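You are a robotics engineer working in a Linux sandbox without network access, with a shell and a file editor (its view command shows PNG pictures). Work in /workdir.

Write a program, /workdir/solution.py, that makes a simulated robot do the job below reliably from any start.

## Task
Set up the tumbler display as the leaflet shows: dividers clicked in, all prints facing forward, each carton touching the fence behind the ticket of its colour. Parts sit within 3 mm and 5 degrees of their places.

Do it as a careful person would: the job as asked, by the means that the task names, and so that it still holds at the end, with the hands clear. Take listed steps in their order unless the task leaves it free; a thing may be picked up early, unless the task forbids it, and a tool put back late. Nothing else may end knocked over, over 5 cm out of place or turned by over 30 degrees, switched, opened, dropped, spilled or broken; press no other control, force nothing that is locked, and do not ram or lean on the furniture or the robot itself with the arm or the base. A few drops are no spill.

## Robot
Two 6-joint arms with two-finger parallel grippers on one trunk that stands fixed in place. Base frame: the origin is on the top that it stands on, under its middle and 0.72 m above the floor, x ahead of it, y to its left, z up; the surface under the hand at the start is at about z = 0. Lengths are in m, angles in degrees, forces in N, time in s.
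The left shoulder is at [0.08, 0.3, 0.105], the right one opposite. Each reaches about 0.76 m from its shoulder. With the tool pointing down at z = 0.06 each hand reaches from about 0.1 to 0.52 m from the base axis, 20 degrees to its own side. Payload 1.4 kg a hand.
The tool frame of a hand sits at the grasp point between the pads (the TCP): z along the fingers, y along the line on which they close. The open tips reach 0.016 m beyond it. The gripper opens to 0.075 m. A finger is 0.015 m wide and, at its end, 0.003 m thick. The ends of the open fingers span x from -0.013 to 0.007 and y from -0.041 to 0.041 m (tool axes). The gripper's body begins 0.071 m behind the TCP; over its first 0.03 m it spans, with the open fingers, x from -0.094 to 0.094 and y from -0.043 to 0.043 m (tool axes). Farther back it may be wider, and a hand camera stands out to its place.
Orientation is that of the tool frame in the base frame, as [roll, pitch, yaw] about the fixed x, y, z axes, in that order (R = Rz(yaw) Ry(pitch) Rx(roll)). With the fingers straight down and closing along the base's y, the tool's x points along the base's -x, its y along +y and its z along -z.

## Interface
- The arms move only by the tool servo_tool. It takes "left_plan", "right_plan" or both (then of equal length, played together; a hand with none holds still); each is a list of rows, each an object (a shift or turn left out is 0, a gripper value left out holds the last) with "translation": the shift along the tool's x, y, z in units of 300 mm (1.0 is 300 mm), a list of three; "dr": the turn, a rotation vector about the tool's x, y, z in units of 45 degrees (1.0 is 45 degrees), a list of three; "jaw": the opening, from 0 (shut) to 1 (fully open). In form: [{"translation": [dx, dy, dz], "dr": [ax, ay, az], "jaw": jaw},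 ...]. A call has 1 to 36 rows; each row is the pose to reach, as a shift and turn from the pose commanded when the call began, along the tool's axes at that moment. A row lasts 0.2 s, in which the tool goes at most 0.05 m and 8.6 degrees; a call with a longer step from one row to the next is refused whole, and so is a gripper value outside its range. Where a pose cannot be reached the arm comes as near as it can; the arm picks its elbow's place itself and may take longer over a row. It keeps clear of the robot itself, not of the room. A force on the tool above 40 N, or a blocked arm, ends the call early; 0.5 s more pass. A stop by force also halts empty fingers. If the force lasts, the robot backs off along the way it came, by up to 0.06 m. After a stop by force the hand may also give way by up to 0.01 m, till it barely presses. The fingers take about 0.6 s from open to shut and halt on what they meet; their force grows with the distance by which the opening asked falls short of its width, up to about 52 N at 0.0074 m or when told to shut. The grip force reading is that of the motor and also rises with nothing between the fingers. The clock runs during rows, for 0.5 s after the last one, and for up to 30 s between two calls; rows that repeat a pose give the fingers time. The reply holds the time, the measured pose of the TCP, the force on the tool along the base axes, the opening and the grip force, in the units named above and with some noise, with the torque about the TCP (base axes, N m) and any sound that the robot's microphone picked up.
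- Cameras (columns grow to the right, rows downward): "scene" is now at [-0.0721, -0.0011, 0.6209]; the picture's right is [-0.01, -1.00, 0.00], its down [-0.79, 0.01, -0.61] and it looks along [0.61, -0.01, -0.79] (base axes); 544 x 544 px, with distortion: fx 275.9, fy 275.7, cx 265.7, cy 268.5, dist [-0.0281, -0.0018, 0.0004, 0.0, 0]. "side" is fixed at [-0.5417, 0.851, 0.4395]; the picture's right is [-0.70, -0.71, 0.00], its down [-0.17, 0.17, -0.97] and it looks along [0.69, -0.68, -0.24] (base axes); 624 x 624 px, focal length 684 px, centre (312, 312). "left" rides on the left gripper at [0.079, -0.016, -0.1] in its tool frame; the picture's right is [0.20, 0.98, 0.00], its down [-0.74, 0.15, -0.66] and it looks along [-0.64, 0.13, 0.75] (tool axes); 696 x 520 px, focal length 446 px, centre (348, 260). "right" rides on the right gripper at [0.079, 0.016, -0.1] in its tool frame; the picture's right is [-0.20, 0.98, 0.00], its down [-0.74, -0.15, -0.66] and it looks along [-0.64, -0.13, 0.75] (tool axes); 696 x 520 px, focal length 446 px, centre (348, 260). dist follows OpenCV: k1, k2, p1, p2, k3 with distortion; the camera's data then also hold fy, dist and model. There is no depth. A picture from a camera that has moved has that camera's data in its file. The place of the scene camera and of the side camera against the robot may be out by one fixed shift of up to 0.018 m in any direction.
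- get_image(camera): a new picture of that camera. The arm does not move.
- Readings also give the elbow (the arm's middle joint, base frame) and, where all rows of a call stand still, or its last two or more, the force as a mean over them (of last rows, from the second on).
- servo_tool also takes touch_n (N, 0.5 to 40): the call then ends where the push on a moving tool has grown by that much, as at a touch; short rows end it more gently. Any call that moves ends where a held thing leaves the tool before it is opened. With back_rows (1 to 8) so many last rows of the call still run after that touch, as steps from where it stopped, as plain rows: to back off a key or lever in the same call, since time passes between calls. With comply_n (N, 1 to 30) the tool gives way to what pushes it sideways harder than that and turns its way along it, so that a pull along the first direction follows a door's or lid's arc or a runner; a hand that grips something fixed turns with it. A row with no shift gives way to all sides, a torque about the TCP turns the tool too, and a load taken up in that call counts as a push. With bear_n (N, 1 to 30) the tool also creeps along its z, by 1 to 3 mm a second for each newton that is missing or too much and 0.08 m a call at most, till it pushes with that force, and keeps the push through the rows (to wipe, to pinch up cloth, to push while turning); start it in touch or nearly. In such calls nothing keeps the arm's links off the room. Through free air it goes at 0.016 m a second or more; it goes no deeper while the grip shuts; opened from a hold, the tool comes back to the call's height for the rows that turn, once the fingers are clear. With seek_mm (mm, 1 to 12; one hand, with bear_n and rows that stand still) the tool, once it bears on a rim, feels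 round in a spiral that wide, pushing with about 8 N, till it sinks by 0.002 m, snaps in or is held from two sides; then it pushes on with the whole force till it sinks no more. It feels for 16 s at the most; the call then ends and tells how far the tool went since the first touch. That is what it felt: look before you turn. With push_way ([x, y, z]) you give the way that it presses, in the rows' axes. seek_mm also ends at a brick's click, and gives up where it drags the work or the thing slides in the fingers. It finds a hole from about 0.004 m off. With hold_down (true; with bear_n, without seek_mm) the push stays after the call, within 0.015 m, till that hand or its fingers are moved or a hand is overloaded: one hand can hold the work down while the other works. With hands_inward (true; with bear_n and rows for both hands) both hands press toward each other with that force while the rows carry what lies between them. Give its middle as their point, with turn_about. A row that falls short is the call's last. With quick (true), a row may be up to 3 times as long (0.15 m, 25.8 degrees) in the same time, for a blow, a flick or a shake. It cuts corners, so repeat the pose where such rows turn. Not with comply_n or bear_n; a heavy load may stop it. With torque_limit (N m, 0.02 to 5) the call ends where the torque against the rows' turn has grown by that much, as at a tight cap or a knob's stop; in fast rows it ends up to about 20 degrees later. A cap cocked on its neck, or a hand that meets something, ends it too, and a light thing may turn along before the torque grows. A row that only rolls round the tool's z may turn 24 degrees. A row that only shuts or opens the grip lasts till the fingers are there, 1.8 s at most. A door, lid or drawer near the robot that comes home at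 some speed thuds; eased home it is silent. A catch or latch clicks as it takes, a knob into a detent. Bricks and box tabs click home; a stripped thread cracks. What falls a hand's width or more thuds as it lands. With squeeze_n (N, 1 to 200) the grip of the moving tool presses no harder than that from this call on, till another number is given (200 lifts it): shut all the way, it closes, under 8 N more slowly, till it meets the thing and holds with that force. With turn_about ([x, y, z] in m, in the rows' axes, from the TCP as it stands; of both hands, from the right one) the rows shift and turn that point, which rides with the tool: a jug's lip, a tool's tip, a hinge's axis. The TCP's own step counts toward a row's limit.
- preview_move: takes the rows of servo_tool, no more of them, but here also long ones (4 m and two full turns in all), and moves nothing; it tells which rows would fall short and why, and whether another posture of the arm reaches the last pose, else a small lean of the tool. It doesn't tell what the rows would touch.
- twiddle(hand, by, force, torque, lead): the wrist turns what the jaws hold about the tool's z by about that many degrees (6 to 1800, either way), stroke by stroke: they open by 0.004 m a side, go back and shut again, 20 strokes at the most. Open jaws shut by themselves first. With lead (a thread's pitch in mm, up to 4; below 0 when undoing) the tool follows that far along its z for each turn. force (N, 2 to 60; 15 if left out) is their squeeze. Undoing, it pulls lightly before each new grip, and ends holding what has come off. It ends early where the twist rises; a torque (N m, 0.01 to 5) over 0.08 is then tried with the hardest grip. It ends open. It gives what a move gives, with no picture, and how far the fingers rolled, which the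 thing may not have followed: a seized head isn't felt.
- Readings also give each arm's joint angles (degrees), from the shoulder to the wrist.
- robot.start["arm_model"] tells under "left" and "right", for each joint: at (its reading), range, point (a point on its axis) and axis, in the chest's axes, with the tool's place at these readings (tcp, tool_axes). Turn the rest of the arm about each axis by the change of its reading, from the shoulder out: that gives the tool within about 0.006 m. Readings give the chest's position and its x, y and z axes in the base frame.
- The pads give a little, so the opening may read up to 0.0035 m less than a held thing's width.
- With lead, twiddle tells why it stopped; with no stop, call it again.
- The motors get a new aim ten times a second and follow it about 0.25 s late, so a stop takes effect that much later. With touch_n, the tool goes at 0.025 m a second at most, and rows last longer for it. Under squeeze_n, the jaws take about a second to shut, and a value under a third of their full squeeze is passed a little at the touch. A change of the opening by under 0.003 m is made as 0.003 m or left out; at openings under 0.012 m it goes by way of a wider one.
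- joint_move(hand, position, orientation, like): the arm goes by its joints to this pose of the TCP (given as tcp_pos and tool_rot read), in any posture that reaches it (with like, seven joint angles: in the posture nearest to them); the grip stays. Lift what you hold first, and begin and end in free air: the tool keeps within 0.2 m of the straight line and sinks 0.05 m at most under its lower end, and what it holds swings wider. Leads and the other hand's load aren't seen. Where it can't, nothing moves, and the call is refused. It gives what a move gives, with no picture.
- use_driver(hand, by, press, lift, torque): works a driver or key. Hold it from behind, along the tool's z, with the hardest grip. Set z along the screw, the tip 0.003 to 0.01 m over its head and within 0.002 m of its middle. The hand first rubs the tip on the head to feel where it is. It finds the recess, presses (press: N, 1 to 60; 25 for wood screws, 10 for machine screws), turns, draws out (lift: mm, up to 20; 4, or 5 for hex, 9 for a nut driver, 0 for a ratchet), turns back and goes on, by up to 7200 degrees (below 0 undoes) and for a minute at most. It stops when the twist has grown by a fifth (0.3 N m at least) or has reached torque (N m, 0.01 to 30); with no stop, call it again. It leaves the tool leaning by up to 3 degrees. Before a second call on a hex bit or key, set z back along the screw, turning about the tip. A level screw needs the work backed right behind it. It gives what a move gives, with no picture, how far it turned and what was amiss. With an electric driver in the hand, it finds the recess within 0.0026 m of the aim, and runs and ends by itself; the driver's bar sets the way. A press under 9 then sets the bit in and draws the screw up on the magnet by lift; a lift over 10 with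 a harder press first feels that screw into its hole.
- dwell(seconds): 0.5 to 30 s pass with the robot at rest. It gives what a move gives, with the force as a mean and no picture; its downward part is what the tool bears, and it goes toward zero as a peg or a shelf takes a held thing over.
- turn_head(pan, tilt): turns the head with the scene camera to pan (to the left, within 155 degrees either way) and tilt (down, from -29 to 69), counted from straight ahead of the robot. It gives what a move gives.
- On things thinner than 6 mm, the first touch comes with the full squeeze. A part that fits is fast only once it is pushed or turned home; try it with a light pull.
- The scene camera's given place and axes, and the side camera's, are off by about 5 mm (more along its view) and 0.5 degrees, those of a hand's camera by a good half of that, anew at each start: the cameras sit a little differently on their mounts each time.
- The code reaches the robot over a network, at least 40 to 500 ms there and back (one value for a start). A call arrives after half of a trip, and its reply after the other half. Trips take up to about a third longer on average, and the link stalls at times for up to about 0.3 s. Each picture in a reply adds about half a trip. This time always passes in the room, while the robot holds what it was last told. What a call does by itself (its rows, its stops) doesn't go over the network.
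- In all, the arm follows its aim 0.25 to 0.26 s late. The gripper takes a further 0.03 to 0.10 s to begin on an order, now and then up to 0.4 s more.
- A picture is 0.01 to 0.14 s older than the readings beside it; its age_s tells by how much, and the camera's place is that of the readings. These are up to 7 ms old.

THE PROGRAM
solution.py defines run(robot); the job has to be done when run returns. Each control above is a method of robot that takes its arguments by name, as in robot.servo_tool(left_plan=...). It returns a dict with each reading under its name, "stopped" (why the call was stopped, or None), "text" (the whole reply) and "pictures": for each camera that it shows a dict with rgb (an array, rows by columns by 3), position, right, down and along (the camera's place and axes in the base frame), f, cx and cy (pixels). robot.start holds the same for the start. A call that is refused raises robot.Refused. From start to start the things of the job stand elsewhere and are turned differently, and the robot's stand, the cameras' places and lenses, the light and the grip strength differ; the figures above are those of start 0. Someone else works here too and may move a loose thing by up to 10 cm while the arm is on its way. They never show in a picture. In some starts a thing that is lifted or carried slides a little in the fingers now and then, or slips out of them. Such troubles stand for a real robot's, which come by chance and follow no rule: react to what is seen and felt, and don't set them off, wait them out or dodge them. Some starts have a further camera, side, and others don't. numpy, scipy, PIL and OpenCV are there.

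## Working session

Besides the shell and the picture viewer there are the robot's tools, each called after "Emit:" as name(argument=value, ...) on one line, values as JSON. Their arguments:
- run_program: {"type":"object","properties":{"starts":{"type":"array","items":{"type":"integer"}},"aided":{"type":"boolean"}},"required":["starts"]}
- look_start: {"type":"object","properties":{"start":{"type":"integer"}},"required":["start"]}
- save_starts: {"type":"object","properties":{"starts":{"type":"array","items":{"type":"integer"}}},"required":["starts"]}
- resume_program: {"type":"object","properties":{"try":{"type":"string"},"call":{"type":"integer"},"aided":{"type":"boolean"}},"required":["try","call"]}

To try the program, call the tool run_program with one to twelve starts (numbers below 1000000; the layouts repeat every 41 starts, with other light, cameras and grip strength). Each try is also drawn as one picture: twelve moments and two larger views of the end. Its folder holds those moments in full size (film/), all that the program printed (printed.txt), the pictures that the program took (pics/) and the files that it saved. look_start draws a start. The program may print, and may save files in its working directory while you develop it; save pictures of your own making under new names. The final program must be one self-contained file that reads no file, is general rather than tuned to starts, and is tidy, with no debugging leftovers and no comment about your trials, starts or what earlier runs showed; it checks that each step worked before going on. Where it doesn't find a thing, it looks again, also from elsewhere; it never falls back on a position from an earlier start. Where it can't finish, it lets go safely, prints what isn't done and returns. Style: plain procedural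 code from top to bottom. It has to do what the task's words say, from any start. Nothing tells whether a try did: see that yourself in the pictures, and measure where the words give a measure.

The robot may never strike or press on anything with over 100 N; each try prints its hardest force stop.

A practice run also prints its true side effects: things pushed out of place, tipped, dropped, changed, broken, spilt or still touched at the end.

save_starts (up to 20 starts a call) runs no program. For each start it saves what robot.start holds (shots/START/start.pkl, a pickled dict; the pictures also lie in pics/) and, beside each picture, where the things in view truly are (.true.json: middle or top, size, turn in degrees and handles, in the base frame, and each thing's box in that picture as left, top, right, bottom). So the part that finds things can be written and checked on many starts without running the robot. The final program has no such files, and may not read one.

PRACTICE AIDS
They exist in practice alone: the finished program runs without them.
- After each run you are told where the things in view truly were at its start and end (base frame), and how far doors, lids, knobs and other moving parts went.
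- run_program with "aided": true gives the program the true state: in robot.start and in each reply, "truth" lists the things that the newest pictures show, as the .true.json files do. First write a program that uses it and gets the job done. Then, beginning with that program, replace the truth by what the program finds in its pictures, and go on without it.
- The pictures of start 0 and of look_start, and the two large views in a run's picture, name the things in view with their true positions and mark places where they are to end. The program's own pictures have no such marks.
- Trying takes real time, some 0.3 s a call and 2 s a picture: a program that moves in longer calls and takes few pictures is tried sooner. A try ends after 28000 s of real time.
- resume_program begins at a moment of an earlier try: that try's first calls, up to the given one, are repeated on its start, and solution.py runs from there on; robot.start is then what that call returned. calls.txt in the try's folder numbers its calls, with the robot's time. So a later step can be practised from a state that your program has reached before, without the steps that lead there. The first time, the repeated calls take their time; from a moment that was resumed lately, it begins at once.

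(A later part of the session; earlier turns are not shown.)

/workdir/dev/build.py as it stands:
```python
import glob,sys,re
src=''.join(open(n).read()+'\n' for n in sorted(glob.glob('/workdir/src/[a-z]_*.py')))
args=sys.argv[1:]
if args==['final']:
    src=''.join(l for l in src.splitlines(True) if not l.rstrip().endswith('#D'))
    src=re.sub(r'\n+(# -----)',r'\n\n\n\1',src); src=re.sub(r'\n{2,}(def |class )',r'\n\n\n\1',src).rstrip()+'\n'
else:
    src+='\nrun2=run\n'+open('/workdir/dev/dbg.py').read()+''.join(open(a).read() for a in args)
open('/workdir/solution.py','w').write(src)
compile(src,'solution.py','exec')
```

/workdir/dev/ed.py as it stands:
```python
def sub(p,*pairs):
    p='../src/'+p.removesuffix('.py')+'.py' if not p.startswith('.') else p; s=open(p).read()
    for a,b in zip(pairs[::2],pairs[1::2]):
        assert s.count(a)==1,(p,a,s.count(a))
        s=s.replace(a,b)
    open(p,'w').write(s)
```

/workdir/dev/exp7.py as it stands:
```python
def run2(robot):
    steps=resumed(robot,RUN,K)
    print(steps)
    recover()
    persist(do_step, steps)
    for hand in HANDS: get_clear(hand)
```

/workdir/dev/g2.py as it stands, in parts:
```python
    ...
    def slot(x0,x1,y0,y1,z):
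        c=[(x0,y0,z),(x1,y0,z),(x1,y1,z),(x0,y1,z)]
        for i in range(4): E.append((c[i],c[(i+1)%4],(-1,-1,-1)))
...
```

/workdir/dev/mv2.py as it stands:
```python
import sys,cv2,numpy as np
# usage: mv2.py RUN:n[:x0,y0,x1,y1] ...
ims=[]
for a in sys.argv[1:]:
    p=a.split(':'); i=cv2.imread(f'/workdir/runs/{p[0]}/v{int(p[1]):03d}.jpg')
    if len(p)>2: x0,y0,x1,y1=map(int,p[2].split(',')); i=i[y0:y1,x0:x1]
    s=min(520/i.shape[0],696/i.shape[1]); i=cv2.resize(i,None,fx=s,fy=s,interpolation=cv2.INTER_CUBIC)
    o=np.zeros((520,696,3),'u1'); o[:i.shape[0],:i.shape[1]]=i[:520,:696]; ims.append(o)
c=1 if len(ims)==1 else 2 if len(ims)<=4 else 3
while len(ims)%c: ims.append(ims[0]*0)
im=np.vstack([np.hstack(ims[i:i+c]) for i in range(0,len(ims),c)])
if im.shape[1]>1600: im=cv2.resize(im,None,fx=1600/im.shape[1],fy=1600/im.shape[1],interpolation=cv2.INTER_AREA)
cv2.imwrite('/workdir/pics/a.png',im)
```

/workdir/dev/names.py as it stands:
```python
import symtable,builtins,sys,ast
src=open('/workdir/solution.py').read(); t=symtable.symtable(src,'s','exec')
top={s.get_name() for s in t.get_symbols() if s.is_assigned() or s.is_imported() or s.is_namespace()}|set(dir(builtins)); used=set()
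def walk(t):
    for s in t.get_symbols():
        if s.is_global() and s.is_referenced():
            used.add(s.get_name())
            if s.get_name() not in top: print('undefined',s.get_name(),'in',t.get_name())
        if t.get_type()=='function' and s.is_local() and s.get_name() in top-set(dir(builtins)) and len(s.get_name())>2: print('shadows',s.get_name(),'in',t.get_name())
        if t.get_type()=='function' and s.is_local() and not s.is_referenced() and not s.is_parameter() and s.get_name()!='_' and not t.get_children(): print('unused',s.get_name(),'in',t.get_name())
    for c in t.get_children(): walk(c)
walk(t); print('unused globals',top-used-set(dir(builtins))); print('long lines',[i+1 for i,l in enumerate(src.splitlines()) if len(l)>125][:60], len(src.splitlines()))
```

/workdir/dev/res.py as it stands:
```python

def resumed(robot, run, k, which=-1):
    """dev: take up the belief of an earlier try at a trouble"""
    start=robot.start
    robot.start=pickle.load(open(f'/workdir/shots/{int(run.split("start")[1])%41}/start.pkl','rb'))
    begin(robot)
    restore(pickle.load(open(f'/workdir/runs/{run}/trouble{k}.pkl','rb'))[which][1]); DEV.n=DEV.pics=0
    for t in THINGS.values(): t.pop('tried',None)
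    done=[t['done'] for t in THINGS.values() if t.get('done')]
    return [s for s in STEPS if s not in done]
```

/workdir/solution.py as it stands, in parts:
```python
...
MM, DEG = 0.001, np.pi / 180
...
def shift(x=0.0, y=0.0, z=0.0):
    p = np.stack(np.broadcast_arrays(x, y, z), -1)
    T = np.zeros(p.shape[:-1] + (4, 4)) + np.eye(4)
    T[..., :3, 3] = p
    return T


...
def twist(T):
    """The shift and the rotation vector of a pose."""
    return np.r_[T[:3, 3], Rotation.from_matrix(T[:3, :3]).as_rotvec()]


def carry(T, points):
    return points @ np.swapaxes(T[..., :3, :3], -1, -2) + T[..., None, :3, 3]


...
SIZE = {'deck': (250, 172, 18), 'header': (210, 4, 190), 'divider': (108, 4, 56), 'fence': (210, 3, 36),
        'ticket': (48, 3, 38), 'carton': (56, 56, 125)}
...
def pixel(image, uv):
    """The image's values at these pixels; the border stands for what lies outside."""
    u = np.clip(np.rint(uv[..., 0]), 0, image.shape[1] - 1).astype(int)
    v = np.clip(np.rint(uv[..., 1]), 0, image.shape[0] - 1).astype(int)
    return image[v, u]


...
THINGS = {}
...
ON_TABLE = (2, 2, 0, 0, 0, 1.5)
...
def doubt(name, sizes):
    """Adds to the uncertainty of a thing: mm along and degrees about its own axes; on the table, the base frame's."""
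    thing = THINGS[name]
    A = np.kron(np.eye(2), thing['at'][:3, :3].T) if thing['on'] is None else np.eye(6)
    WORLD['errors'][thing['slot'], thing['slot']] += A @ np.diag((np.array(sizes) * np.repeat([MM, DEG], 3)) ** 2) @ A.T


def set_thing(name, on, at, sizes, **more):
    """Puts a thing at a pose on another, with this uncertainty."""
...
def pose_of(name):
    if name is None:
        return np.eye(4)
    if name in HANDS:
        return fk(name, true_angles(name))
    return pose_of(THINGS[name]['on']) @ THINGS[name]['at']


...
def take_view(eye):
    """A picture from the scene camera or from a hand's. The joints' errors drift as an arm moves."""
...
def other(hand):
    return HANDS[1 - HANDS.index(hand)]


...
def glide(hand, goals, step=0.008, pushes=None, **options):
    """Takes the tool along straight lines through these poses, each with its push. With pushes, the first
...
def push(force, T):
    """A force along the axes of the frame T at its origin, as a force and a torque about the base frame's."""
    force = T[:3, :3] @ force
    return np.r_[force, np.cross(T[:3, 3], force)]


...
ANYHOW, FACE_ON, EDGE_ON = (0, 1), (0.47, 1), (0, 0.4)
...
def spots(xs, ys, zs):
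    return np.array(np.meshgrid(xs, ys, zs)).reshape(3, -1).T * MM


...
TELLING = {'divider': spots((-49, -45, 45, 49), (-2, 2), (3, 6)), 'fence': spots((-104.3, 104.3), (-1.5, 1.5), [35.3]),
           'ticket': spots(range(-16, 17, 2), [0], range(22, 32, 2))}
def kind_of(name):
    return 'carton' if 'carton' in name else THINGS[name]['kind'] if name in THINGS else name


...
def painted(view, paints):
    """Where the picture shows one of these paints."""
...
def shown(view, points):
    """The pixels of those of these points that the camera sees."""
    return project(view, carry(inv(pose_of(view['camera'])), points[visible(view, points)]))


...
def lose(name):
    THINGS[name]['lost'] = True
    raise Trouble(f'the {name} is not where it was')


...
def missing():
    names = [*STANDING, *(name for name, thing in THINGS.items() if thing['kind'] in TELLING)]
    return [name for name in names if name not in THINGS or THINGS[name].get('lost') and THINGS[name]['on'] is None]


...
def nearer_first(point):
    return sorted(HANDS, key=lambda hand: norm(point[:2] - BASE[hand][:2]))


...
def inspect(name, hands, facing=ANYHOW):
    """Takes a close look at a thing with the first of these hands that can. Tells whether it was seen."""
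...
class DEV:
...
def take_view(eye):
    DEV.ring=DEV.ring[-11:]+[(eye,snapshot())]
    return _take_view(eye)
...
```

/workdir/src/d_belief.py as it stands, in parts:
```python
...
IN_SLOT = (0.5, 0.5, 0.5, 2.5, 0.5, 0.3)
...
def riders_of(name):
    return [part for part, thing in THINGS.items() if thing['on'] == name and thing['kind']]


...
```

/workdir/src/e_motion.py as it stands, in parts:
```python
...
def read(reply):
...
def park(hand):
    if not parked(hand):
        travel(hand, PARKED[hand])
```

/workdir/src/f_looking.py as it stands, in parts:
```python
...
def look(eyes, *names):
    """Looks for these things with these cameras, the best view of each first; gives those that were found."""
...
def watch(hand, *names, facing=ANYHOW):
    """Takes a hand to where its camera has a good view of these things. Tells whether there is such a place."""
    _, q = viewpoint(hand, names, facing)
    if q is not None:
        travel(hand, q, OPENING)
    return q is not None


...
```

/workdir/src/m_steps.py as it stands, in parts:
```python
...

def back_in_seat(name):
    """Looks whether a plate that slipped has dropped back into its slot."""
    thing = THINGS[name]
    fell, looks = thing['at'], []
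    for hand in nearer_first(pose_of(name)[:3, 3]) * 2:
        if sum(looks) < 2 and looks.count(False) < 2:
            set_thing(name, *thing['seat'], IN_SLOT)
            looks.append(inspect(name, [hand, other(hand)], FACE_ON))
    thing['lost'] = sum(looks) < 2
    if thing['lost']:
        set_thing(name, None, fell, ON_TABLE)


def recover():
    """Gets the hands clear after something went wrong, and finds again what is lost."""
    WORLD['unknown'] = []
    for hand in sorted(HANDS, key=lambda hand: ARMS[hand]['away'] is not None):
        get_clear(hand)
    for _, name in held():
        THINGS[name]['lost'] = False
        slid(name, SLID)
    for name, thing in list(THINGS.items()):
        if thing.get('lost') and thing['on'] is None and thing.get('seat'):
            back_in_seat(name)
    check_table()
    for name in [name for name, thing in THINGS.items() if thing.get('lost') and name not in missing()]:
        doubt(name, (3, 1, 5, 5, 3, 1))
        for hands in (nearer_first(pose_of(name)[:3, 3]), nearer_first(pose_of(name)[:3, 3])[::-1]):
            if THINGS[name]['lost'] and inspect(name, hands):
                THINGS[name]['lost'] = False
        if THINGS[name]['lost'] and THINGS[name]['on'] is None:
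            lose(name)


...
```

```bash
cd /workdir/dev; python3 - <<'E'
from ed import sub
sub('f_search', """def marks_of(name, rest):""", """def paints_of(plate):
    return {'fence': ['slate'], 'header': ['green', 'white']}.get(plate, [THINGS[plate].get('colour', 'white')])


def marks_of(name, rest):""",
"""        paint = THINGS[name].get('colour', 'slate' if name == 'fence' else 'white')
        return [([paint], carry""", """        return [(paints_of(name), carry""",
"""def read_print(view, name):""", """def shows_face(view, name):
    \"\"\"Tells whether a view shows a standing plate's paint where its upper half should be.\"\"\"
    length, thick, height = SIZE[kind_of(name)]
    points = spots(np.linspace(-0.42, 0.42, 8) * length, (-thick / 2 - 0.2, thick / 2 + 0.2), (0.6 * height, 0.9 * height))
    return pixel(painted(view, paints_of(name)), shown(view, carry(pose_of(name), points))).sum() > 5


def read_print(view, name):""")
sub('m_steps', '''Looks whether a plate that slipped has dropped back into its slot."""''', '''Looks whether a lost plate is in the slot where it last was."""''',
"""            looks.append(inspect(name, [hand, other(hand)], FACE_ON))
""", """            eye = hand if inspect(name, [hand], FACE_ON) else other(hand) if inspect(name, [other(hand)], FACE_ON) else None
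            lean = norm(twist(inv(thing['seat'][1]) @ thing['at'])[3:])
            looks.append(bool(eye) and lean < 9 * DEG and shows_face(take_view(eye), name))
            DEV.say('  in seat', name, eye, lean / DEG, looks)  #D
""",
"""    for name in [name for name, thing in THINGS.items() if thing.get('lost') and name not in missing()]:
        doubt(name, (3, 1, 5, 5, 3, 1))
        for hands in (nearer_first(pose_of(name)[:3, 3]), nearer_first(pose_of(name)[:3, 3])[::-1]):
            if THINGS[name]['lost'] and inspect(name, hands):
                THINGS[name]['lost'] = False
        if THINGS[name]['lost'] and THINGS[name]['on'] is None:
            lose(name)
""", """    for name in [name for name, thing in THINGS.items() if thing.get('lost') and name not in missing()]:
        thing, hands = THINGS[name], nearer_first(pose_of(name)[:3, 3])
        doubt(name, (3, 1, 5, 5, 3, 1))
        thing['lost'] = not (inspect(name, hands) or inspect(name, hands[::-1]))
        if thing['lost'] and thing['on'] and thing['kind'] in TELLING and not thing.get('done'):
            set_thing(name, None, pose_of(name), ON_TABLE, seat=(thing['on'], thing['at']))
        if thing['lost'] and thing['on'] is None:
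            lose(name)
""")
sub('k_fallen', "    ways = shift(*(np.linspace", "    moves = moves[norm(moves, axis=1) > 0.02]\n    ways = shift(*(np.linspace",
"""    tools = [start, start, move @ start, move @ start]
    glide(hand, tools, 0.005, [push((0, 0, -force), shift(*T[:3, 3])) for force, T in zip((2, 3, 3, 0), tools)])
""", """    tools, pull = [start, start, move @ start, move @ start], move[:3, 3] / norm(move[:3, 3]) - (0, 0, 3)
    glide(hand, tools, 0.005, [push(share * pull, shift(*T[:3, 3])) for share, T in zip((0.6, 1, 1, 0), tools)])
""", "for _ in range(6):\n        scores", "for _ in range(8):\n        scores")
E
grep -n 'seat yellow\|TRUE yellow\|REVIEW\|MOVED\|END little' ../runs/043_start283/out.txt | cut -c1-150 | tail -22
python3 build.py final; python3 names.py | grep -v 'shadows\|unused . \|unused .* in ' | cut -c1-100 | head -70; awk 'length>130' ../solution.py | wc -l; awk 'length>120' ../solution.py | wc -l; wc -l ../solution.py
```

```text
563:  TRUE yellow carton in deck [-69.2 -23.1 81.0] believed [-68.4 -24.0 80.4] tilt 0 yaw 0 [0.018, 0.143]
756:  MOVED ('little tumbler carton', 0) [-3.3 -23.8 2.0] -> [-0.5 -22.4 0.0] v 240
868:  seat yellow carton [-2.7 -0.4 0.5 | -0.2 0.1 0.1]
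869:  TRUE yellow carton in deck [-69.2 -23.1 81.0] believed [-68.6 -22.7 81.0] tilt 0 yaw 0 [0.018, 0.143]
890:REVIEW carton []
925:  MOVED ('front fence', 0) [-0.6 -53.8 7.0] -> [-0.8 -52.8 3.0] v 290
947:REVIEW fence []
1012:  MOVED ('yellow price ticket', -2) [-66.2 -74.3 5.0] -> [-65.9 -76.2 2.0] v 309
1097:  MOVED ('pink price ticket', 0) [-0.4 -74.0 5.0] -> [-0.1 -76.0 1.0] v 329
1202:  MOVED ('blue price ticket', 2) [65.3 -73.7 5.0] -> [65.6 -75.7 0.0] v 354
1239:  seat yellow carton [-2.6 -0.2 0.2 | -0.1 -0.1 -0.0]
1240:  TRUE yellow carton in deck [-69.2 -23.1 81.0] believed [-68.7 -22.6 80.7] tilt 0 yaw 0 [0.018, 0.143]
1267:REVIEW carton []
1282:REVIEW header []
1311:REVIEW fence []
1393:REVIEW ticket []
1405:  seat yellow carton [-1.7 0.2 0.1 | -0.1 -0.6 0.1]
1406:  TRUE yellow carton in deck [-69.2 -23.1 81.0] believed [-68.4 -22.2 80.6] tilt 0 yaw 0 [0.018, 0.143]
1445:REVIEW carton []
1451:END little tumbler carton [-69.2 -23.1 81.0] tilt 0 yaw 0
1453:END little tumbler carton [-0.5 -22.4 81.0] tilt 0 yaw -1
1455:END little tumbler carton [63.4 -23.4 81.0] tilt 0 yaw 0
unused globals {'pinch_set', 'run', '_', 'grasp_set'}
long lines [150, 584, 585, 617, 937, 1005, 1010, 1045, 1087, 1100, 1129, 1147, 1258, 1491, 1493, 150
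13
58
2618 ../solution.py
```

```bash
cd /workdir/dev; python3 mv2.py 047_start285:1 047_start285:2; cat ../src/a_geometry.py | sed -n 1,30p
```

```text
import re
from contextlib import suppress
from functools import partial

import cv2
import numpy as np
from numpy.linalg import inv, norm
from scipy.ndimage import grey_erosion
from scipy.optimize import linear_sum_assignment
from scipy.spatial.transform import Rotation

MM, DEG = 0.001, np.pi / 180
RANDOM = np.random.default_rng(1)

# ---------------------------------------------------------------- poses


def turn(axis, angle):
    """The pose (or poses) turned about the x, y or z axis."""
    angle = np.asarray(angle, float)
    T = np.zeros(angle.shape + (4, 4))
    i, j = (axis + 1) % 3, (axis + 2) % 3
    T[..., axis, axis] = T[..., 3, 3] = 1
    T[..., i, i] = T[..., j, j] = np.cos(angle)
    T[..., j, i] = np.sin(angle)
    T[..., i, j] = -np.sin(angle)
    return T


def shift(x=0.0, y=0.0, z=0.0):
```

View /workdir/pics/a.png

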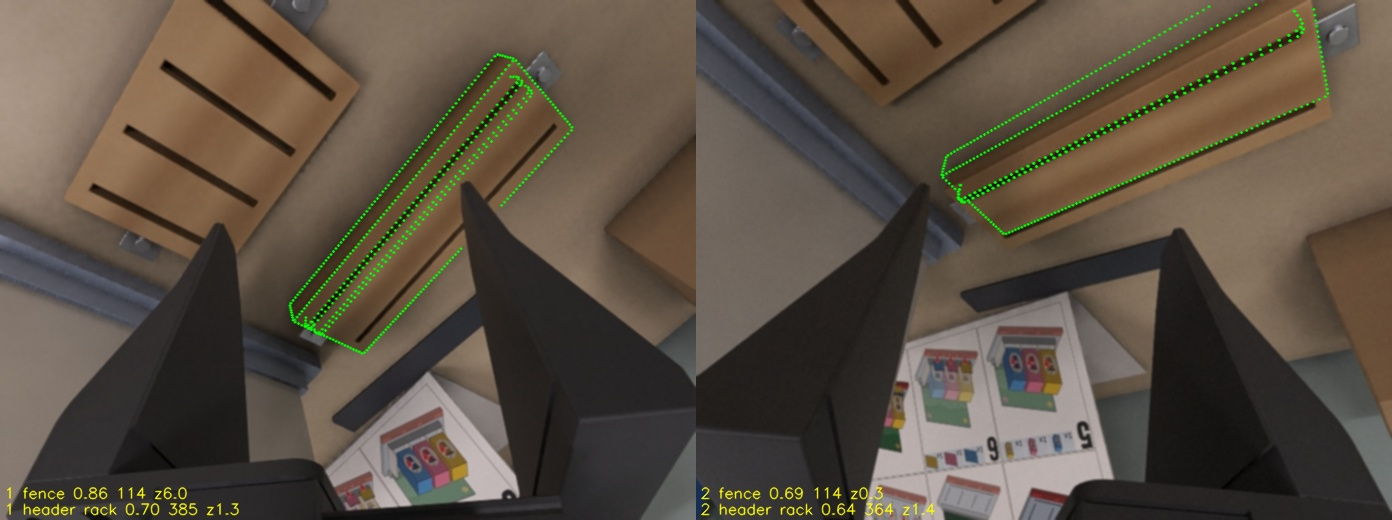

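```bash
cd /workdir/dev; python3 - <<'E'
import re
p='/workdir/src/m_steps.py'; s=open(p).read()
a=s.index('def back_in_seat'); b=s.index('def recover')
s=s[:a]+'''def back_in_seat(name):
    """Looks whether a lost plate is in the slot where it last was. An empty slot has its edges, but not its paint."""
    (base, seat), fell, looks = THINGS[name]['seat'], THINGS[name]['at'], []
    for hand in nearer_first(pose_of(base)[:3, 3]) * 3:
        if not riders_of(hand) and looks.count(False) < 2:
            park(other(hand))
            set_thing(name, base, seat, IN_SLOT)
            watching = watch(hand, name, base, facing=FACE_ON)
            set_thing(name, None, pose_of(name), ON_TABLE)
            if watching and look([hand], base):
                set_thing(name, base, seat, IN_SLOT)
                looks.append(shows_face(take_view(hand), name) and name in look([hand], name))
                DEV.say('  in seat', name, hand, looks)  #D
                if sum(looks) == 2:
                    return THINGS[name].update(lost=False)
    set_thing(name, None, fell, ON_TABLE)


'''+s[b:]
open(p,'w').write(s)
E
python3 build.py final; awk 'length>120 {print FILENAME":"FNR": "$0}' ../src/*.py | grep -v '#D$' | sed 's/^..\/src\///' | cut -c1-175
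```

```text
a_geometry.py:149:                 (-3, 6, -32, 11), (-27, 6, -32, 11), (-40, 2, -31, 6), (-6, 11, -52, 14), (-30, 11, -52, 14), (-48, 11, -55, 14)]
b_shapes.py:39:     half += [(length / 2 - radius * (1 - np.cos(a)), height - radius * (1 - np.sin(a))) for a in np.arange(4) * 30 * DEG]
b_shapes.py:42:     edges = [((k * a[0], y, a[1]), (k * b[0], y, b[1])) for a, b in lines for k in (-1, 1) for y in (-thick / 2, thick / 2)]
b_shapes.py:83: LYING = {kind: shift(0, -height / 2 * MM, thick / 2 * MM) @ turn(0, -90 * DEG) for kind, (_, thick, height) in SIZE.items()}
d_belief.py:123:         z, info, share, seen = fit(view, model, T, spread, boxes) if widely else refine(view, model, T, spread, np.zeros(6), boxes)
d_belief.py:124:         fits.append((share - (0.003 + 0.35 / (seen + 8)) * z @ z - sliding * (0.04 + 7 / (seen + 1)), P, spread, z, info, share, seen))
d_belief.py:157:         spread = np.c_[np.diag(JOINT_DRIFT), np.linalg.solve(J.T @ J + 1e-4 * np.eye(6), J[:3].T) * TOOL_DRIFT * min(1, moved / 30)]
f_looking.py:59:     costs = [sum(blur(view, camera, name, boxes, balls) for name in names) for camera in fk(hand, q) @ camera_mount(hand)]
f_looking.py:67:     return sorted(HANDS, key=lambda hand: viewpoint(hand, (name, THINGS[name]['on']), facing, False)[0] * (1 + 0.3 * parked(hand)))
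f_search.py:34:         points = carry(rest, np.vstack([spots((-22, 0, 22), (-22, 0, 22), [125.2]), spots((-28.2, 28.2), (-23, 23), heights),
f_search.py:51:                              (['table'], np.vstack([spots((-75, 75), (-60, 0, 60), [1]), spots((-30, 30), (-105, 105), [1])]))],
f_search.py:52:             'ticket rack': [(list(LANES), np.vstack([spots(tickets, (-1.7, 1.7), (20, 39)), spots(tickets, [0], [43.2])])),
f_search.py:56:                               (['table'], np.vstack([spots(range(-200, 201, 40), [-20], [1]), spots((-230, 230), (0, 20), [1])]))]}[name]
f_search.py:83:     yaw, points = RANDOM.uniform(-np.pi, np.pi, len(rays)), marks[0][1][RANDOM.integers(len(marks[0][1]), size=len(rays))]
f_search.py:91:             tries = np.vstack([tries, np.repeat(tries, 60, 0) + RANDOM.normal(size=(60 * len(tries), 3)) * reach * (MM, MM, DEG)])
f_search.py:102:             rest = rest[np.hypot(norm(rest[:, :2] - rest[0, :2], axis=1) / 0.015, wrap(rest[:, 2] - rest[0, 2]) / 0.3) > 1]
f_search.py:133:     poses = [T for T in guesses(view, model, marks, near, within) if gap(carry(T, model['points'][::3]), 0, taken) > -overlap]
f_search.py:136:         z, _, share, seen = fit(view, model, inv(camera) @ T, spread, own + [(to_box @ T, half) for to_box, half in others])
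f_search.py:147:     return (at[:, 2] > 0.02) & (at[:, 2] < pixel(view['free'], project(view, at))) & ~hidden(points, camera[:3, 3], boxes_of(THINGS))
f_search.py:158:     points = spots(np.linspace(-0.42, 0.42, 8) * length, (-thick / 2 - 0.2, thick / 2 + 0.2), (0.6 * height, 0.9 * height))
f_search.py:176:                 thing['votes'][[side, 2 - side]] += np.array([2, -2]) * (0.6 - dark / light) * (np.ptp(uv, axis=0).min() > 14)
f_search.py:184:                 thing['votes'][front] += (np.clip(1 - patch @ paint / (paint @ paint), 0, 0.8).mean() - 0.3) * len(patch) / 8
f_search.py:194:                         (((-24, 24), range(30, 96, 13)), (range(-15, 16, 5), (5, 9, 13, 17)), (range(-15, 16, 5), (108, 112, 116, 120)))]
g_grasps.py:28:     y, rim = {'header': (72, 38), 'divider': (8, 18), 'fence': (-52, 18), 'ticket': (-75, 18), 'carton': (-22.5, 18)}[kind]
g_grasps.py:48:                   'carton': ([0], [107, 92]), 'ticket': ([-6, 0, 6], [37]), 'deck': (np.arange(-90, 91, 30), [38])}[kind]
g_grasps.py:56:     dislike = [abs(abs(x) - best) / SIZE[kind][0] + (a / 70) ** 2 * (0.2 if kind == 'header' else 1) for x, _, a in spots]
g_grasps.py:84: FENCE_SPOTS = [(x, a, face) for x in np.linspace(-0.099, 0.099, 13) for a in (-0.5, -0.25, 0, 0.25, 0.5) for face in (0, np.pi)]
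g_grasps.py:128:     """How far the fingers at these poses, as the motors read them, are from what the robot keeps free round its base."""
h_parts.py:95:     stop = glide(hand, [tool_for(name, T) for T, _ in stages], step, [push(force, foot) for _, force in stages], angle=1.2)
h_parts.py:157:     return np.clip(0.22 / z, 1.4, 2.4), np.clip(0.25 / abs(end * HANDLING[THINGS[name]['kind']]['foot'] / 2 - x), 2, 3.5)
h_parts.py:165:     q = ik(hand, np.array([[tool_for(name, entering(kind, *way, (0, 0, z))) for way in ways] for z in (rim + 0.02, rim - 0.005)]))
h_parts.py:167:     liking = [2 * bearable(name, end)[1] + 2 * end * goal[1, 0] - 3 * side * goal[1, 1] * (kind == 'fence') for end, side in ways]
h_parts.py:179:         settle(hand, tool_for(name, pose_for(at)), (pose_of('place') @ shift(end * HANDLING[kind]['foot'] / 2))[:3, 3] + (0, 0, at[2]))
h_parts.py:205:         set_thing(name, thing['on'], thing['home'], (3, 7, 0.5, 0.5, 0.5, 3) if kind == 'carton' else (1, 0.7, 3, 3.5, 1.5, 0.4))
h_parts.py:231:                      for deep, tilt, lean in ((0.006, 1, 1), (0.006, 1, 0), (0.008, 0, 0))] + [(np.eye(4), (0, 0, -2))], end)
h_parts.py:307:     liking = eases - 0.5 * dislike + RANDOM.uniform(0, 0.15, eases.shape) - 0.2 * np.c_[[parked(hand) for hand in HANDS]]
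i_cartons.py:7:     places = place(RANDOM.uniform(0.15, 0.48, 3000), RANDOM.uniform(-0.6, 0.6, 3000), RANDOM.uniform(-np.pi, np.pi, 3000))
i_cartons.py:79:     """Stands a carton that has fallen over on its foot again. Where no grasp does that, it is first turned as it lies."""
i_cartons.py:122:         at, rests = feel(hand, name, 0, partial(pose_for, tilt=0, lean=0), np.array([0.001, 0.008, rim]), (0, 0, -1), -0.03, 2)
i_cartons.py:138:     stages = [(0.001, 1, 0, 0.3), (0.002, 1, 0, 0.7)] if swings else [(0.001, 1, 1, 0.5), (0.002, 0, 0.5, 1), (0.002, 0, 0, 1)]
i_cartons.py:139:     put(hand, name, [(pose_for(at - (0, 0, z), lean=lean), (0, -force, -down)) for z, lean, force, down in stages], step=0.002)
j_deck.py:17:                           for hand in HANDS] for name in parts_for(kind, x)], 0)[-1 - sum(s[0] == kind == 'divider' for s in steps[:k])]
j_deck.py:60:     free = (room > min(0.008, room[10, 10, 18] - 0.003)) & (np.abs(decks[..., 0, 3] - 0.31) < max(0.13, abs(here[0, 3] - 0.31) + 0.01))
j_deck.py:104:         along = np.minimum.accumulate(np.minimum(start, ease(hand, np.stack([tools, ahead]), 0.02, obstacles(*on_deck()))))
j_deck.py:178:             if len(way) < 2 or worth_of(deck_ease(pose_of('deck')[None], steps, obstacles(*on_deck())))[0] > worth - 0.05:
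k_fallen.py:10:     """Poses of the tool on a lying plate's edges, with the fingertips level with its back; how much each is disliked."""
k_fallen.py:53:         THINGS[name]['decoys'] = THINGS[name].get('decoys', [])[-1:] + [box(pose_of(name), np.add(SIZE[kind], 10), (0, 0, -5))]
k_fallen.py:90:     touches = shift(x * SIZE[kind][0] * MM, 0, 0.003 + 0.005 * np.abs(tilt)) @ turn(2, spin) @ turn(1, np.pi + tilt) @ shift(z=-0.016)
k_fallen.py:92:     tools = [shift(z=z) @ move @ here @ touches for move in (0 * moves[some, None] + np.eye(4), moves[some, None]) for z in (0.004, 0.04)]
k_fallen.py:94:     liking = np.where(eases > 0, np.minimum(eases, 0.6) - 2 * norm(moves[some, :2, 3], axis=1)[:, None] - np.abs(x), -np.inf)
k_fallen.py:156:     ats = (place(x, y, RANDOM.uniform(-np.pi, np.pi, count), 0.125) @ LYING[kind] @ turn(2, np.pi * (pinches[0, 1, 2] < 0)))
k_fallen.py:171:     """The hand and the pinch for a lying plate: if it can be, one that brings it to a perch. None, if it is boxed in."""
l_survey.py:140:     usual, paints = np.sign(sum(THINGS[name]['votes'] for name in tickets)), np.array([THINGS[name]['paints'] for name in tickets])
m_steps.py:15:     return ease(hand, setting(kind, places[:, None], grasp), HANDLING[kind]['loose'], obstacles(), PRESS.get(kind))[:, 0]
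m_steps.py:119:     set_in(hand, name, 'deck', goals[ease_of_held(hand, name, pose_of('deck') @ goals).argmax()], HANDLING[kind]['depth'])
m_steps.py:125:     """Looks over the parts of these kinds, and stands upright what leans. Gives the steps that have to be done again."""
m_steps.py:139:     """Takes a hand away from where it was working and parks it. It keeps what it holds, but for a carton in its lane."""
```

Emit:
run_program(starts=[3001,3002])

```text
start 3001: the program ran to its end; ended at 1526 s after 999 calls; force stops 1, the hardest at 45 N; side effects: none; picture: runs/048_start3001/film.png
truly, at the start (base frame, m): display deck middle [0.305, -0.028, 0.019], turned 160.0 degrees; front fence middle [0.438, 0.3, 0.023], turned -90.0 degrees; header board middle [0.484, 0.3, 0.1], turned -90.0 degrees; little tumbler carton middle [0.488, -0.201, 0.063], turned 90.0 degrees; yellow price ticket middle [0.27, -0.28, 0.024], turned -90.0 degrees; little tumbler carton middle [0.484, -0.361, 0.063], turned -28.0 degrees; pink price ticket middle [0.27, -0.342, 0.024], turned -90.0 degrees; little tumbler carton middle [0.366, -0.226, 0.063], turned 62.0 degrees; blue price ticket middle [0.27, -0.218, 0.024], turned -90.0 degrees; lane divider middle [0.31, 0.33, 0.034], turned -90.0 degrees; lane divider middle [0.31, 0.29, 0.034], turned -90.0 degrees; lane divider middle [0.31, 0.25, 0.034], turned -90.0 degrees; lane divider middle [0.31, 0.21, 0.034], turned -90.0 degrees; leaflet middle [0.643, -0.085, 0.133], turned -93.0 degrees
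truly, at the end (base frame, m): display deck middle [0.345, 0.012, 0.019], turned -129.0 degrees; front fence middle [0.304, 0.046, 0.025], turned -129.0 degrees; header board middle [0.399, -0.031, 0.102], turned -129.0 degrees; little tumbler carton middle [0.368, 0.077, 0.081], turned -129.0 degrees; yellow price ticket middle [0.327, 0.111, 0.026], turned -129.0 degrees; little tumbler carton middle [0.327, 0.027, 0.081], turned -129.0 degrees; pink price ticket middle [0.285, 0.06, 0.026], turned -129.0 degrees; little tumbler carton middle [0.285, -0.025, 0.081], turned -129.0 degrees; blue price ticket middle [0.244, 0.009, 0.026], turned -129.0 degrees; lane divider middle [0.33, -0.018, 0.036], turned -129.0 degrees; lane divider middle [0.288, -0.069, 0.036], turned -129.0 degrees; lane divider middle [0.372, 0.033, 0.036], turned -129.0 degrees; lane divider middle [0.413, 0.084, 0.036], turned -129.0 degrees
The display is set up.

start 3002: the program ran to its end; ended at 2487 s after 1648 calls; force stops 0; side effects: none; picture: runs/048_start3002/film.png
truly, at the start (base frame, m): display deck middle [0.303, 0.016, 0.019], turned -5.0 degrees; front fence middle [0.438, 0.3, 0.023], turned -90.0 degrees; header board middle [0.484, 0.3, 0.1], turned -90.0 degrees; little tumbler carton middle [0.522, -0.225, 0.063], turned 61.0 degrees; yellow price ticket middle [0.27, -0.28, 0.024], turned -90.0 degrees; little tumbler carton middle [0.495, -0.328, 0.063], turned 158.0 degrees; pink price ticket middle [0.27, -0.342, 0.024], turned -90.0 degrees; little tumbler carton middle [0.399, -0.132, 0.063], turned 96.0 degrees; blue price ticket middle [0.27, -0.218, 0.024], turned -90.0 degrees; lane divider middle [0.31, 0.33, 0.034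], turned -90.0 degrees; lane divider middle [0.31, 0.29, 0.034], turned -90.0 degrees; lane divider middle [0.31, 0.25, 0.034], turned -90.0 degrees; lane divider middle [0.31, 0.21, 0.034], turned -90.0 degrees; leaflet middle [0.698, -0.189, 0.133], turned -86.0 degrees
truly, at the end (base frame, m): display deck middle [0.234, 0.077, 0.019], turned -32.0 degrees; front fence middle [0.205, 0.033, 0.025], turned -32.0 degrees; header board middle [0.272, 0.138, 0.102], turned -32.0 degrees; little tumbler carton middle [0.165, 0.093, 0.081], turned -32.0 degrees; yellow price ticket middle [0.138, 0.049, 0.026], turned -32.0 degrees; little tumbler carton middle [0.221, 0.059, 0.081], turned -32.0 degrees; pink price ticket middle [0.193, 0.014, 0.026], turned -32.0 degrees; little tumbler carton middle [0.277, 0.024, 0.081], turned -32.0 degrees; blue price ticket middle [0.249, -0.021, 0.026], turned -32.0 degrees; lane divider middle [0.322, 0.032, 0.036], turned 148.0 degrees; lane divider middle [0.266, 0.067, 0.036], turned -32.0 degrees; lane divider middle [0.21, 0.102, 0.036], turned -32.0 degrees; lane divider middle [0.154, 0.137, 0.036], turned -32.0 degrees
The display is set up.
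```

```bash
cd /workdir; ls runs/048_start3001 runs/048_start3001/film; cat runs/048_start300*/printed.txt; ls runs/048_start3001/pics | tail -4
```

```text
runs/048_start3001:
calls.txt
film
film.png
pics
printed.txt
solution.py

runs/048_start3001/film:
00_0s.png
01_71s.png
02_153s.png
03_274s.png
04_446s.png
05_612s.png
06_731s.png
07_929s.png
08_1058s.png
09_1206s.png
10_1409s.png
11_1526s.png
The display is set up.
The display is set up.
996_right.json
996_right.png
999_right.json
999_right.png
```

View /workdir/runs/048_start3002/film.png

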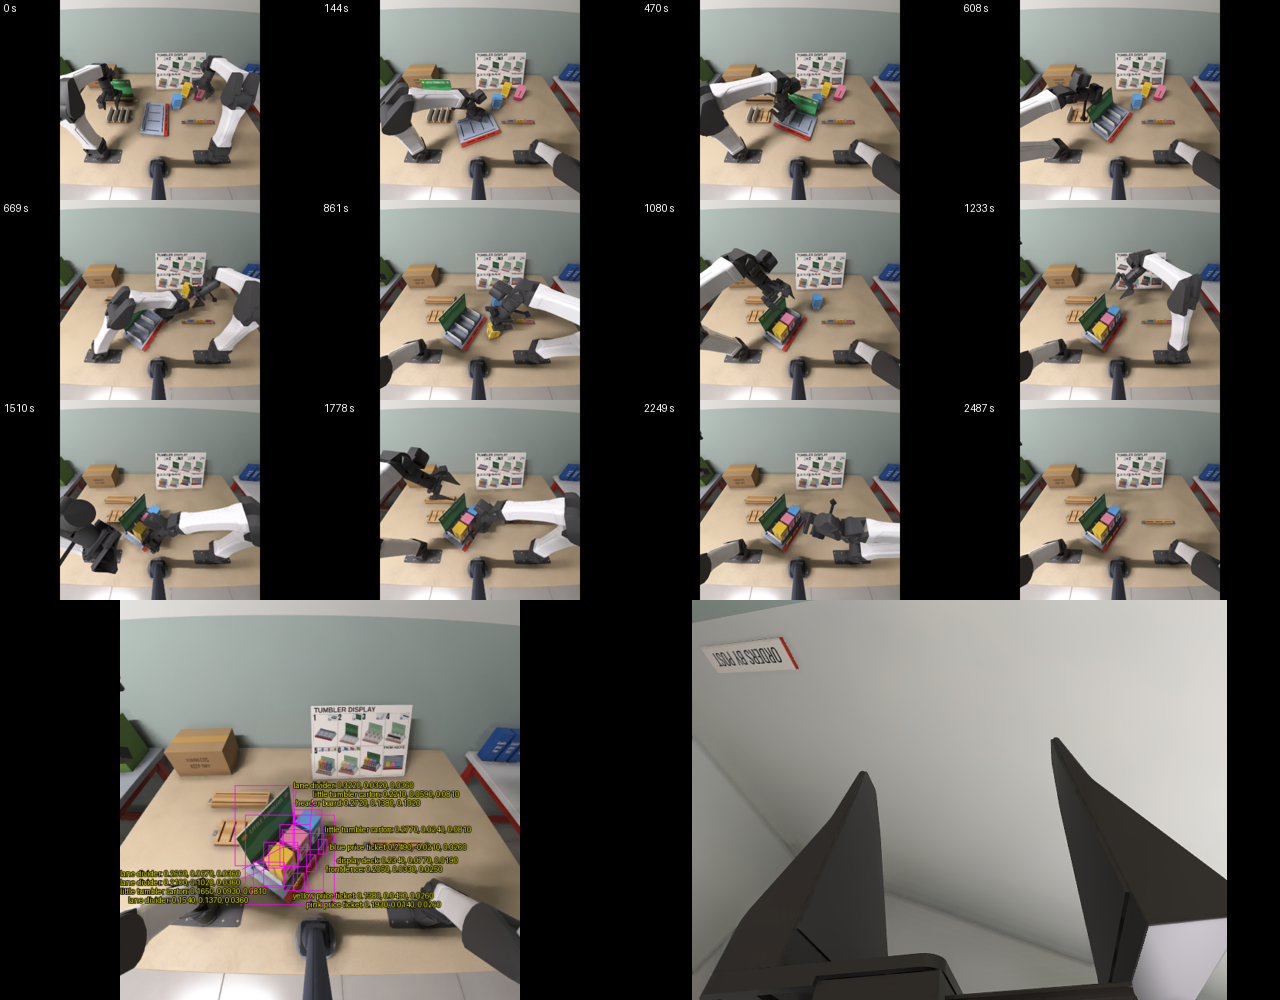

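```bash
cd /workdir/dev; cat > chk.py <<'E'
# stdin: one line a start: "label; kind x y z yaw; ..." (mm), the deck first
import sys,numpy as np
for line in sys.stdin:
    if not line.strip(): continue
    label,*items=[x.split() for x in line.strip().split(';')]
    _,*d=items[0]; X,Y,_,W=map(float,d); P=[(k,np.array(list(map(float,v)))) for k,*v in items[1:]]
    def errs(w):
        c,s=np.cos(np.radians(w)),np.sin(np.radians(w)); out=[]
        for k,(x,y,z,yaw) in P:
            x,y=c*(x-X)+s*(y-Y),-s*(x-X)+c*(y-Y)
            near=lambda xs:min(xs,key=lambda a:abs(a-x))
            G={'h':(0,72,102),'f':(0,-52,25),'d':(near((-99,-33,33,99)),8,36),'c':(near((-66,0,66)),-22.5,81),'y':(-66,-75,26),'p':(0,-75,26),'b':(66,-75,26)}[k]
            per=180 if k in 'fd' else 360
            out.append((x-G[0],y-G[1],z-G[2],(yaw-W+per/2)%per-per/2))
        return np.array(out)
    ds=[i for i,(k,_) in enumerate(P) if k in 'dytpb']
    w=min(W+np.linspace(-.5,.5,11),key=lambda w:(errs(w)[ds,:2]**2).sum()); E=errs(w)
    print(label[0],len(P),'parts; worst %.1f mm %.0f deg |'%(np.linalg.norm(E[:,:3],axis=1).max(),np.abs(E[:,3]).max()),' '.join('%s(%.1f,%.1f,%.0f)'%(k,*e[:3]) for (k,_),e in zip(P,E) if np.linalg.norm(e[:3])>1.4))
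E
python3 chk.py <<'E'
3001; D 345 12 19 -129; f 304 46 25 -129; h 399 -31 102 -129; c 368 77 81 -129; y 327 111 26 -129; c 327 27 81 -129; p 285 60 26 -129; c 285 -25 81 -129; b 244 9 26 -129; d 330 -18 36 -129; d 288 -69 36 -129; d 372 33 36 -129; d 413 84 36 -129
3002; D 234 77 19 -32; f 205 33 25 -32; h 272 138 102 -32; c 165 93 81 -32; y 138 49 26 -32; c 221 59 81 -32; p 193 14 26 -32; c 277 24 81 -32; b 249 -21 26 -32; d 322 32 36 148; d 266 67 36 -32; d 210 102 36 -32; d 154 137 36 -32
E
echo "RUN='045_start285';K=2" > /tmp/r.py; python3 build.py res.py /tmp/r.py exp7.py
```

```text
3001 12 parts; worst 3.1 mm 0 deg | h(-0.7,-3.0,0) y(0.5,-1.4,0) p(0.6,-1.8,0) b(0.0,-1.5,0)
3002 12 parts; worst 1.5 mm 0 deg | c(-1.4,0.3,0) c(-1.3,0.7,0)
```

Emit:
resume_program(try="045_start285", call=451, aided=true)

```text
start 285: the program ran to its end; ended at 1238 s after 208 calls; force stops 0; side effects: none; picture: runs/049_start285/film.png
truly, at the start (base frame, m): display deck middle [0.392, -0.219, 0.019], turned -73.0 degrees; front fence middle [0.438, 0.1, 0.023], turned -90.0 degrees; header board middle [0.484, 0.1, 0.1], turned -90.0 degrees; little tumbler carton middle [0.506, -0.483, 0.063], turned 53.0 degrees; yellow price ticket middle [0.27, -0.48, 0.024], turned -90.0 degrees; little tumbler carton middle [0.333, -0.626, 0.063], turned -43.0 degrees; pink price ticket middle [0.27, -0.542, 0.024], turned -90.0 degrees; little tumbler carton middle [0.354, -0.483, 0.063], turned -122.0 degrees; blue price ticket middle [0.27, -0.418, 0.024], turned -90.0 degrees; lane divider middle [0.31, 0.13, 0.034], turned -90.0 degrees; lane divider middle [0.31, 0.09, 0.034], turned -90.0 degrees; lane divider middle [0.31, 0.05, 0.034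], turned -90.0 degrees; lane divider middle [0.31, 0.01, 0.034], turned -90.0 degrees; tumbler shipping case middle [0.7, 0.31, 0.068], turned -87.0 degrees
truly, at the end (base frame, m): display deck middle [0.351, -0.154, 0.019], turned 8.0 degrees; front fence middle [0.57, -0.006, 0.002], turned -97.0 degrees; header board middle [0.351, -0.08, 0.117], turned 8.0 degrees; little tumbler carton middle [0.506, -0.483, 0.063], turned 53.0 degrees; yellow price ticket middle [0.27, -0.48, 0.024], turned -90.0 degrees; little tumbler carton middle [0.333, -0.626, 0.063], turned -43.0 degrees; pink price ticket middle [0.27, -0.542, 0.024], turned -90.0 degrees; little tumbler carton middle [0.354, -0.483, 0.063], turned -122.0 degrees; blue price ticket middle [0.27, -0.418, 0.024], turned -90.0 degrees; lane divider middle [0.383, -0.142, 0.036], turned 8.0 degrees; lane divider middle [0.318, -0.151, 0.036], turned -172.0 degrees; lane divider middle [0.252, -0.161, 0.036], turned 8.0 degrees; lane divider middle [0.448, -0.132, 0.036], turned 8.0 degrees
^^^^^^^
  File "solution.py", line 2636, in persist
    raise Trouble(last)
<run_path>.Trouble: stopped in row 11 (left hand): the held thing left the tool; the commanded pose is now the measured one
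```

```bash
cd /workdir; grep -n '^RAISE\|^DRAG\|  drag\|^PINCH\|pinched\|  perch\|pass on\|  top \|in seat\|find \(fence\|divider [0-9]\|ticket [0-9]\)\|^PLAN\|^DONE\|^TURN\|stopped' runs/049*/out.txt | cut -c1-150 | head -50; sed -n 1,24p runs/049*/out.txt | cut -c1-150
```

```text
6:  in seat fence left [np.False_]
11:  in seat fence right [np.False_, np.False_]
17:  find fence True [0.52 0.52 0.52] [546.5 -40.7 1.5 | -65.6 74.7 -74.7]
18:  find fence True [0.56 0.51 0.51] [565.9 44.4 22.5 | -70.6 -67.1 67.1]
33:  top fence 0.09239737 [568.4 43.6 -0.9 | -3.2 2.8 84.0]
38:  top fence 0.6281655 [568.3 43.0 -2.0 | -2.6 4.6 84.1]
39:RAISE 1 the fence is not where it was @ run2 persist do_step pick_up examine lose call 25
49:  in seat fence right [np.False_]
58:  in seat fence right [np.False_, np.False_]
64:  find fence True [0.27 0.20 0.19] [336.6 -78.6 1.5 | -90.0 0.7 -0.7]
65:  find fence True [0.52 0.43 0.43] [210.6 -145.5 22.5 | -68.9 69.9 -69.9]
75:  top fence 0.96490526 [230.0 -145.8 18.9 | -3.1 -0.4 -91.2]
80:  top fence 1.594965 [232.0 -145.8 14.9 | -2.3 -1.0 -91.0]
81:RAISE 2 the fence is not where it was @ run2 persist do_step pick_up examine lose call 49
87:  in seat fence left [np.False_]
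92:  in seat fence right [np.False_, np.False_]
98:  find fence True [0.53 0.44 0.23] [420.3 -508.8 1.5 | -41.3 -101.3 101.3]
99:  find fence True [0.45 0.34 0.34] [220.9 -145.8 22.5 | -69.1 69.5 -69.5]
113:  top fence -0.5093477 [377.2 -495.5 7.1 | 32.5 6.3 130.6]
122:  top fence 0.8763585 [377.0 -495.7 6.0 | -3.2 37.2 -46.5]
123:RAISE 3 the fence is not where it was @ run2 persist do_step pick_up examine lose call 73
129:  in seat fence left [np.False_]
134:  in seat fence right [np.False_, np.False_]
140:  find fence True [0.31 0.27 0.26] [652.6 -506.5 1.5 | -1.4 -126.6 126.6]
141:  find fence True [0.39 0.36 0.36] [342.4 -100.1 22.5 | -72.3 64.3 -64.3]
171:RAISE 4 the fence is not where it was @ run2 persist do_step pick_up examine lose call 101
177:  in seat fence left [np.False_]
182:  in seat fence right [np.False_, np.False_]
188:  find fence True [0.29 0.28 0.22] [19.6 -307.0 1.5 | -69.3 69.2 -69.2]
189:  find fence True [0.70 0.59 0.52] [210.2 -145.1 22.5 | -68.5 70.4 -70.4]
211:  top fence 0.15871762 [241.3 -146.3 6.7 | -5.5 2.3 -87.1]
216:  top fence 0.57965356 [238.2 -146.1 14.8 | -4.9 0.6 -87.4]
217:RAISE 5 the fence is not where it was @ run2 persist do_step pick_up examine lose call 128
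223:  in seat fence left [np.False_]
228:  in seat fence right [np.False_, np.False_]
234:  find fence True [0.35 0.25 0.24] [328.4 -79.2 1.5 | -90.0 1.2 -1.2]
235:  find fence True [0.39 0.35 0.34] [550.5 -307.6 22.5 | -5.3 -124.8 124.8]
245:  top fence -0.10991147 [753.5 -352.0 5.3 | 6.9 -7.8 172.1]
266:RAISE 6 the fence is not where it was @ run2 persist do_step pick_up examine lose call 157
272:  in seat fence left [np.False_]
277:  in seat fence right [np.False_, np.False_]
283:  find fence True [0.51 0.46 0.44] [550.2 -2.2 1.5 | -65.8 74.4 -74.4]
284:  find fence True [0.52 0.43 0.43] [316.8 -78.3 22.5 | -90.0 0.8 -0.8]
298:  top fence -0.33374435 [314.0 -60.4 28.0 | -3.1 -0.1 -1.2]
307:  top fence 0.8522901 [313.6 -61.7 28.5 | -2.1 9.1 177.8]
308:DRAG fence 250 202 115 -0.10551870371891847
309:  drag right [-26.4 -89.9 0.0 | 0.0 0.0 0.0] [233.2 -49.9 46.4 | 138.2 -57.8 53.7]
315:  stopped: None ['right hand out of reach, approached as far as the arm can: row 10 (row 10: joint 4 at its end (1 is at the shoulder); short by 0
317:  stopped: None ['right hand out of reach, approached as far as the arm can: row 12 (row 12: joint 4 at its end (1 is at the shoulder); short by 0
318:RAISE 7 the arm did not get there @ do_step pick_up drag_plate touch_down approach travel call 188
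[('fence', 0), ('carton', -66), ('carton', 0), ('carton', 66), ('ticket', -66), ('ticket', 0), ('ticket', 66)]
    travel left 0 gap [126 127 126 117 52] [51.9] [25 -30 72 48 0 0] [0]
    watch left ('fence', 'header rack') 200 [6.96 7.38 7.47]
    travel left 0 gap [50 122 125 127 55] [50.0] [-25 4 112 41 17 -11] [0]
    v1 left  header rack ok 0.88/228 z=2.9 [1.9 2.4 2.8 | 1.5 -0.5 0.2]
  in seat fence left [np.False_]
    travel left 0 gap [46 126 125 122 52] [45.7] [25 -30 72 48 0 0] [0]
    watch right ('fence', 'header rack') 200 [6.18 6.86 7.29]
    travel right 1 gap [49 55 127 80 47] [47.4] [46 52 33 79 -4 31] [0]
    v2 right header rack ok 0.94/253 z=1.5 [-1.4 -4.4 -2.9 | 0.7 -0.2 0.5]
  in seat fence right [np.False_, np.False_]
    v3 scene deck ok 0.68/380 z=0.2 [-0.0 -0.0 0.0 | 0.0 0.0 -0.0]
    v3 scene leaflet stand ok 0.90/310 z=0.4 [0.0 -0.1 0.0 | 0.0 -0.0 -0.0]
    v3 scene yellow carton ok 0.90/176 z=0.1 [0.0 -0.0 -0.0 | 0.0 -0.0 0.0]
    v3 scene pink carton ok 0.92/231 z=0.2 [0.2 -0.0 -0.1 | 0.0 -0.0 0.0]
    v3 scene blue carton ok 0.85/231 z=0.2 [-0.0 -0.1 -0.1 | -0.0 -0.0 -0.0]
  find fence True [0.52 0.52 0.52] [546.5 -40.7 1.5 | -65.6 74.7 -74.7]
  find fence True [0.56 0.51 0.51] [565.9 44.4 22.5 | -70.6 -67.1 67.1]
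    v4 scene fence ok 0.96/63 z=0.5 [-0.5 0.9 -4.4 | 2.7 1.1 -2.4]
    v5 scene deck ok 0.68/381 z=0.2 [-0.0 0.0 0.0 | 0.0 0.0 -0.0]
    v5 scene leaflet stand ok 0.91/322 z=0.4 [0.0 -0.1 0.0 | 0.0 -0.0 -0.0]
    v5 scene yellow carton ok 0.91/176 z=0.1 [0.0 -0.0 0.0 | 0.0 -0.0 0.0]
    v5 scene pink carton ok 0.92/231 z=0.2 [0.2 -0.0 -0.1 | 0.0 -0.0 0.0]
    v5 scene blue carton ok 0.85/231 z=0.1 [-0.0 -0.1 -0.0 | -0.0 -0.0 -0.0]
```

```bash
cd /workdir/dev; cat rp.py; python3 mv2.py 049_start285:4 049_start285:6 049_start285:7 049_start285:8 049_start285:9; sed -n 24,40p ../runs/049*/out.txt | cut -c1-140
```

```text
import json
from PIL import Image
def pics(run):
    out=[]
    for fn in sorted(glob.glob(f'../runs/{run}/pics/*.png')):
        if os.path.basename(fn).startswith('000'): continue
        j=json.load(open(fn[:-4]+'.json')); j['rgb']=np.array(Image.open(fn).convert('RGB')); j['eye']=fn.split('_')[-1][:-4]; out.append(j)
    return out
    v5 scene blue carton ok 0.85/231 z=0.1 [-0.0 -0.1 -0.0 | -0.0 -0.0 -0.0]
    travel right 1 gap [35 70 127 102 52] [35.2] [-25 -30 72 48 0 0] [0]
    watch left ('fence',) 200 [2.41 2.56 2.87]
    travel left 0 gap [48 126 126 115 66] [47.8] [-17 48 35 79 37 -25] [0]
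    v6 left  fence MISS 0.48/147 z=0.9 [-0.2 1.8 -3.0 | 1.7 3.5 2.3]
    travel left 0 gap [66 115 126 126 52] [51.9] [25 -30 72 48 0 0] [0]
    watch right ('fence',) 200 [2.83 3.12 3.27]
    travel right 0 gap [50 125 127 124 46] [45.3] [10 32 60 74 -34 -102] [0]
    v7 right fence ok 0.78/155 z=4.2 [-19.2 17.8 -32.8 | -3.1 3.7 5.8]
  top fence 0.09239737 [568.4 43.6 -0.9 | -3.2 2.8 84.0]
    travel right 0 gap [56 124 127 125 52] [51.9] [-25 -30 72 48 0 0] [0]
    watch left ('fence',) 200 [2.51 2.69 2.77]
    travel left 0 gap [49 122 125 127 55] [49.0] [-15 2 126 8 32 -55] [0]
    v8 left  fence ok 0.89/172 z=3.8 [-51.4 4.6 -8.6 | 1.6 3.0 -3.1]
  top fence 0.6281655 [568.3 43.0 -2.0 | -2.6 4.6 84.1]
RAISE 1 the fence is not where it was @ run2 persist do_step pick_up examine lose call 25
Trouble: the fence is not where it was
```

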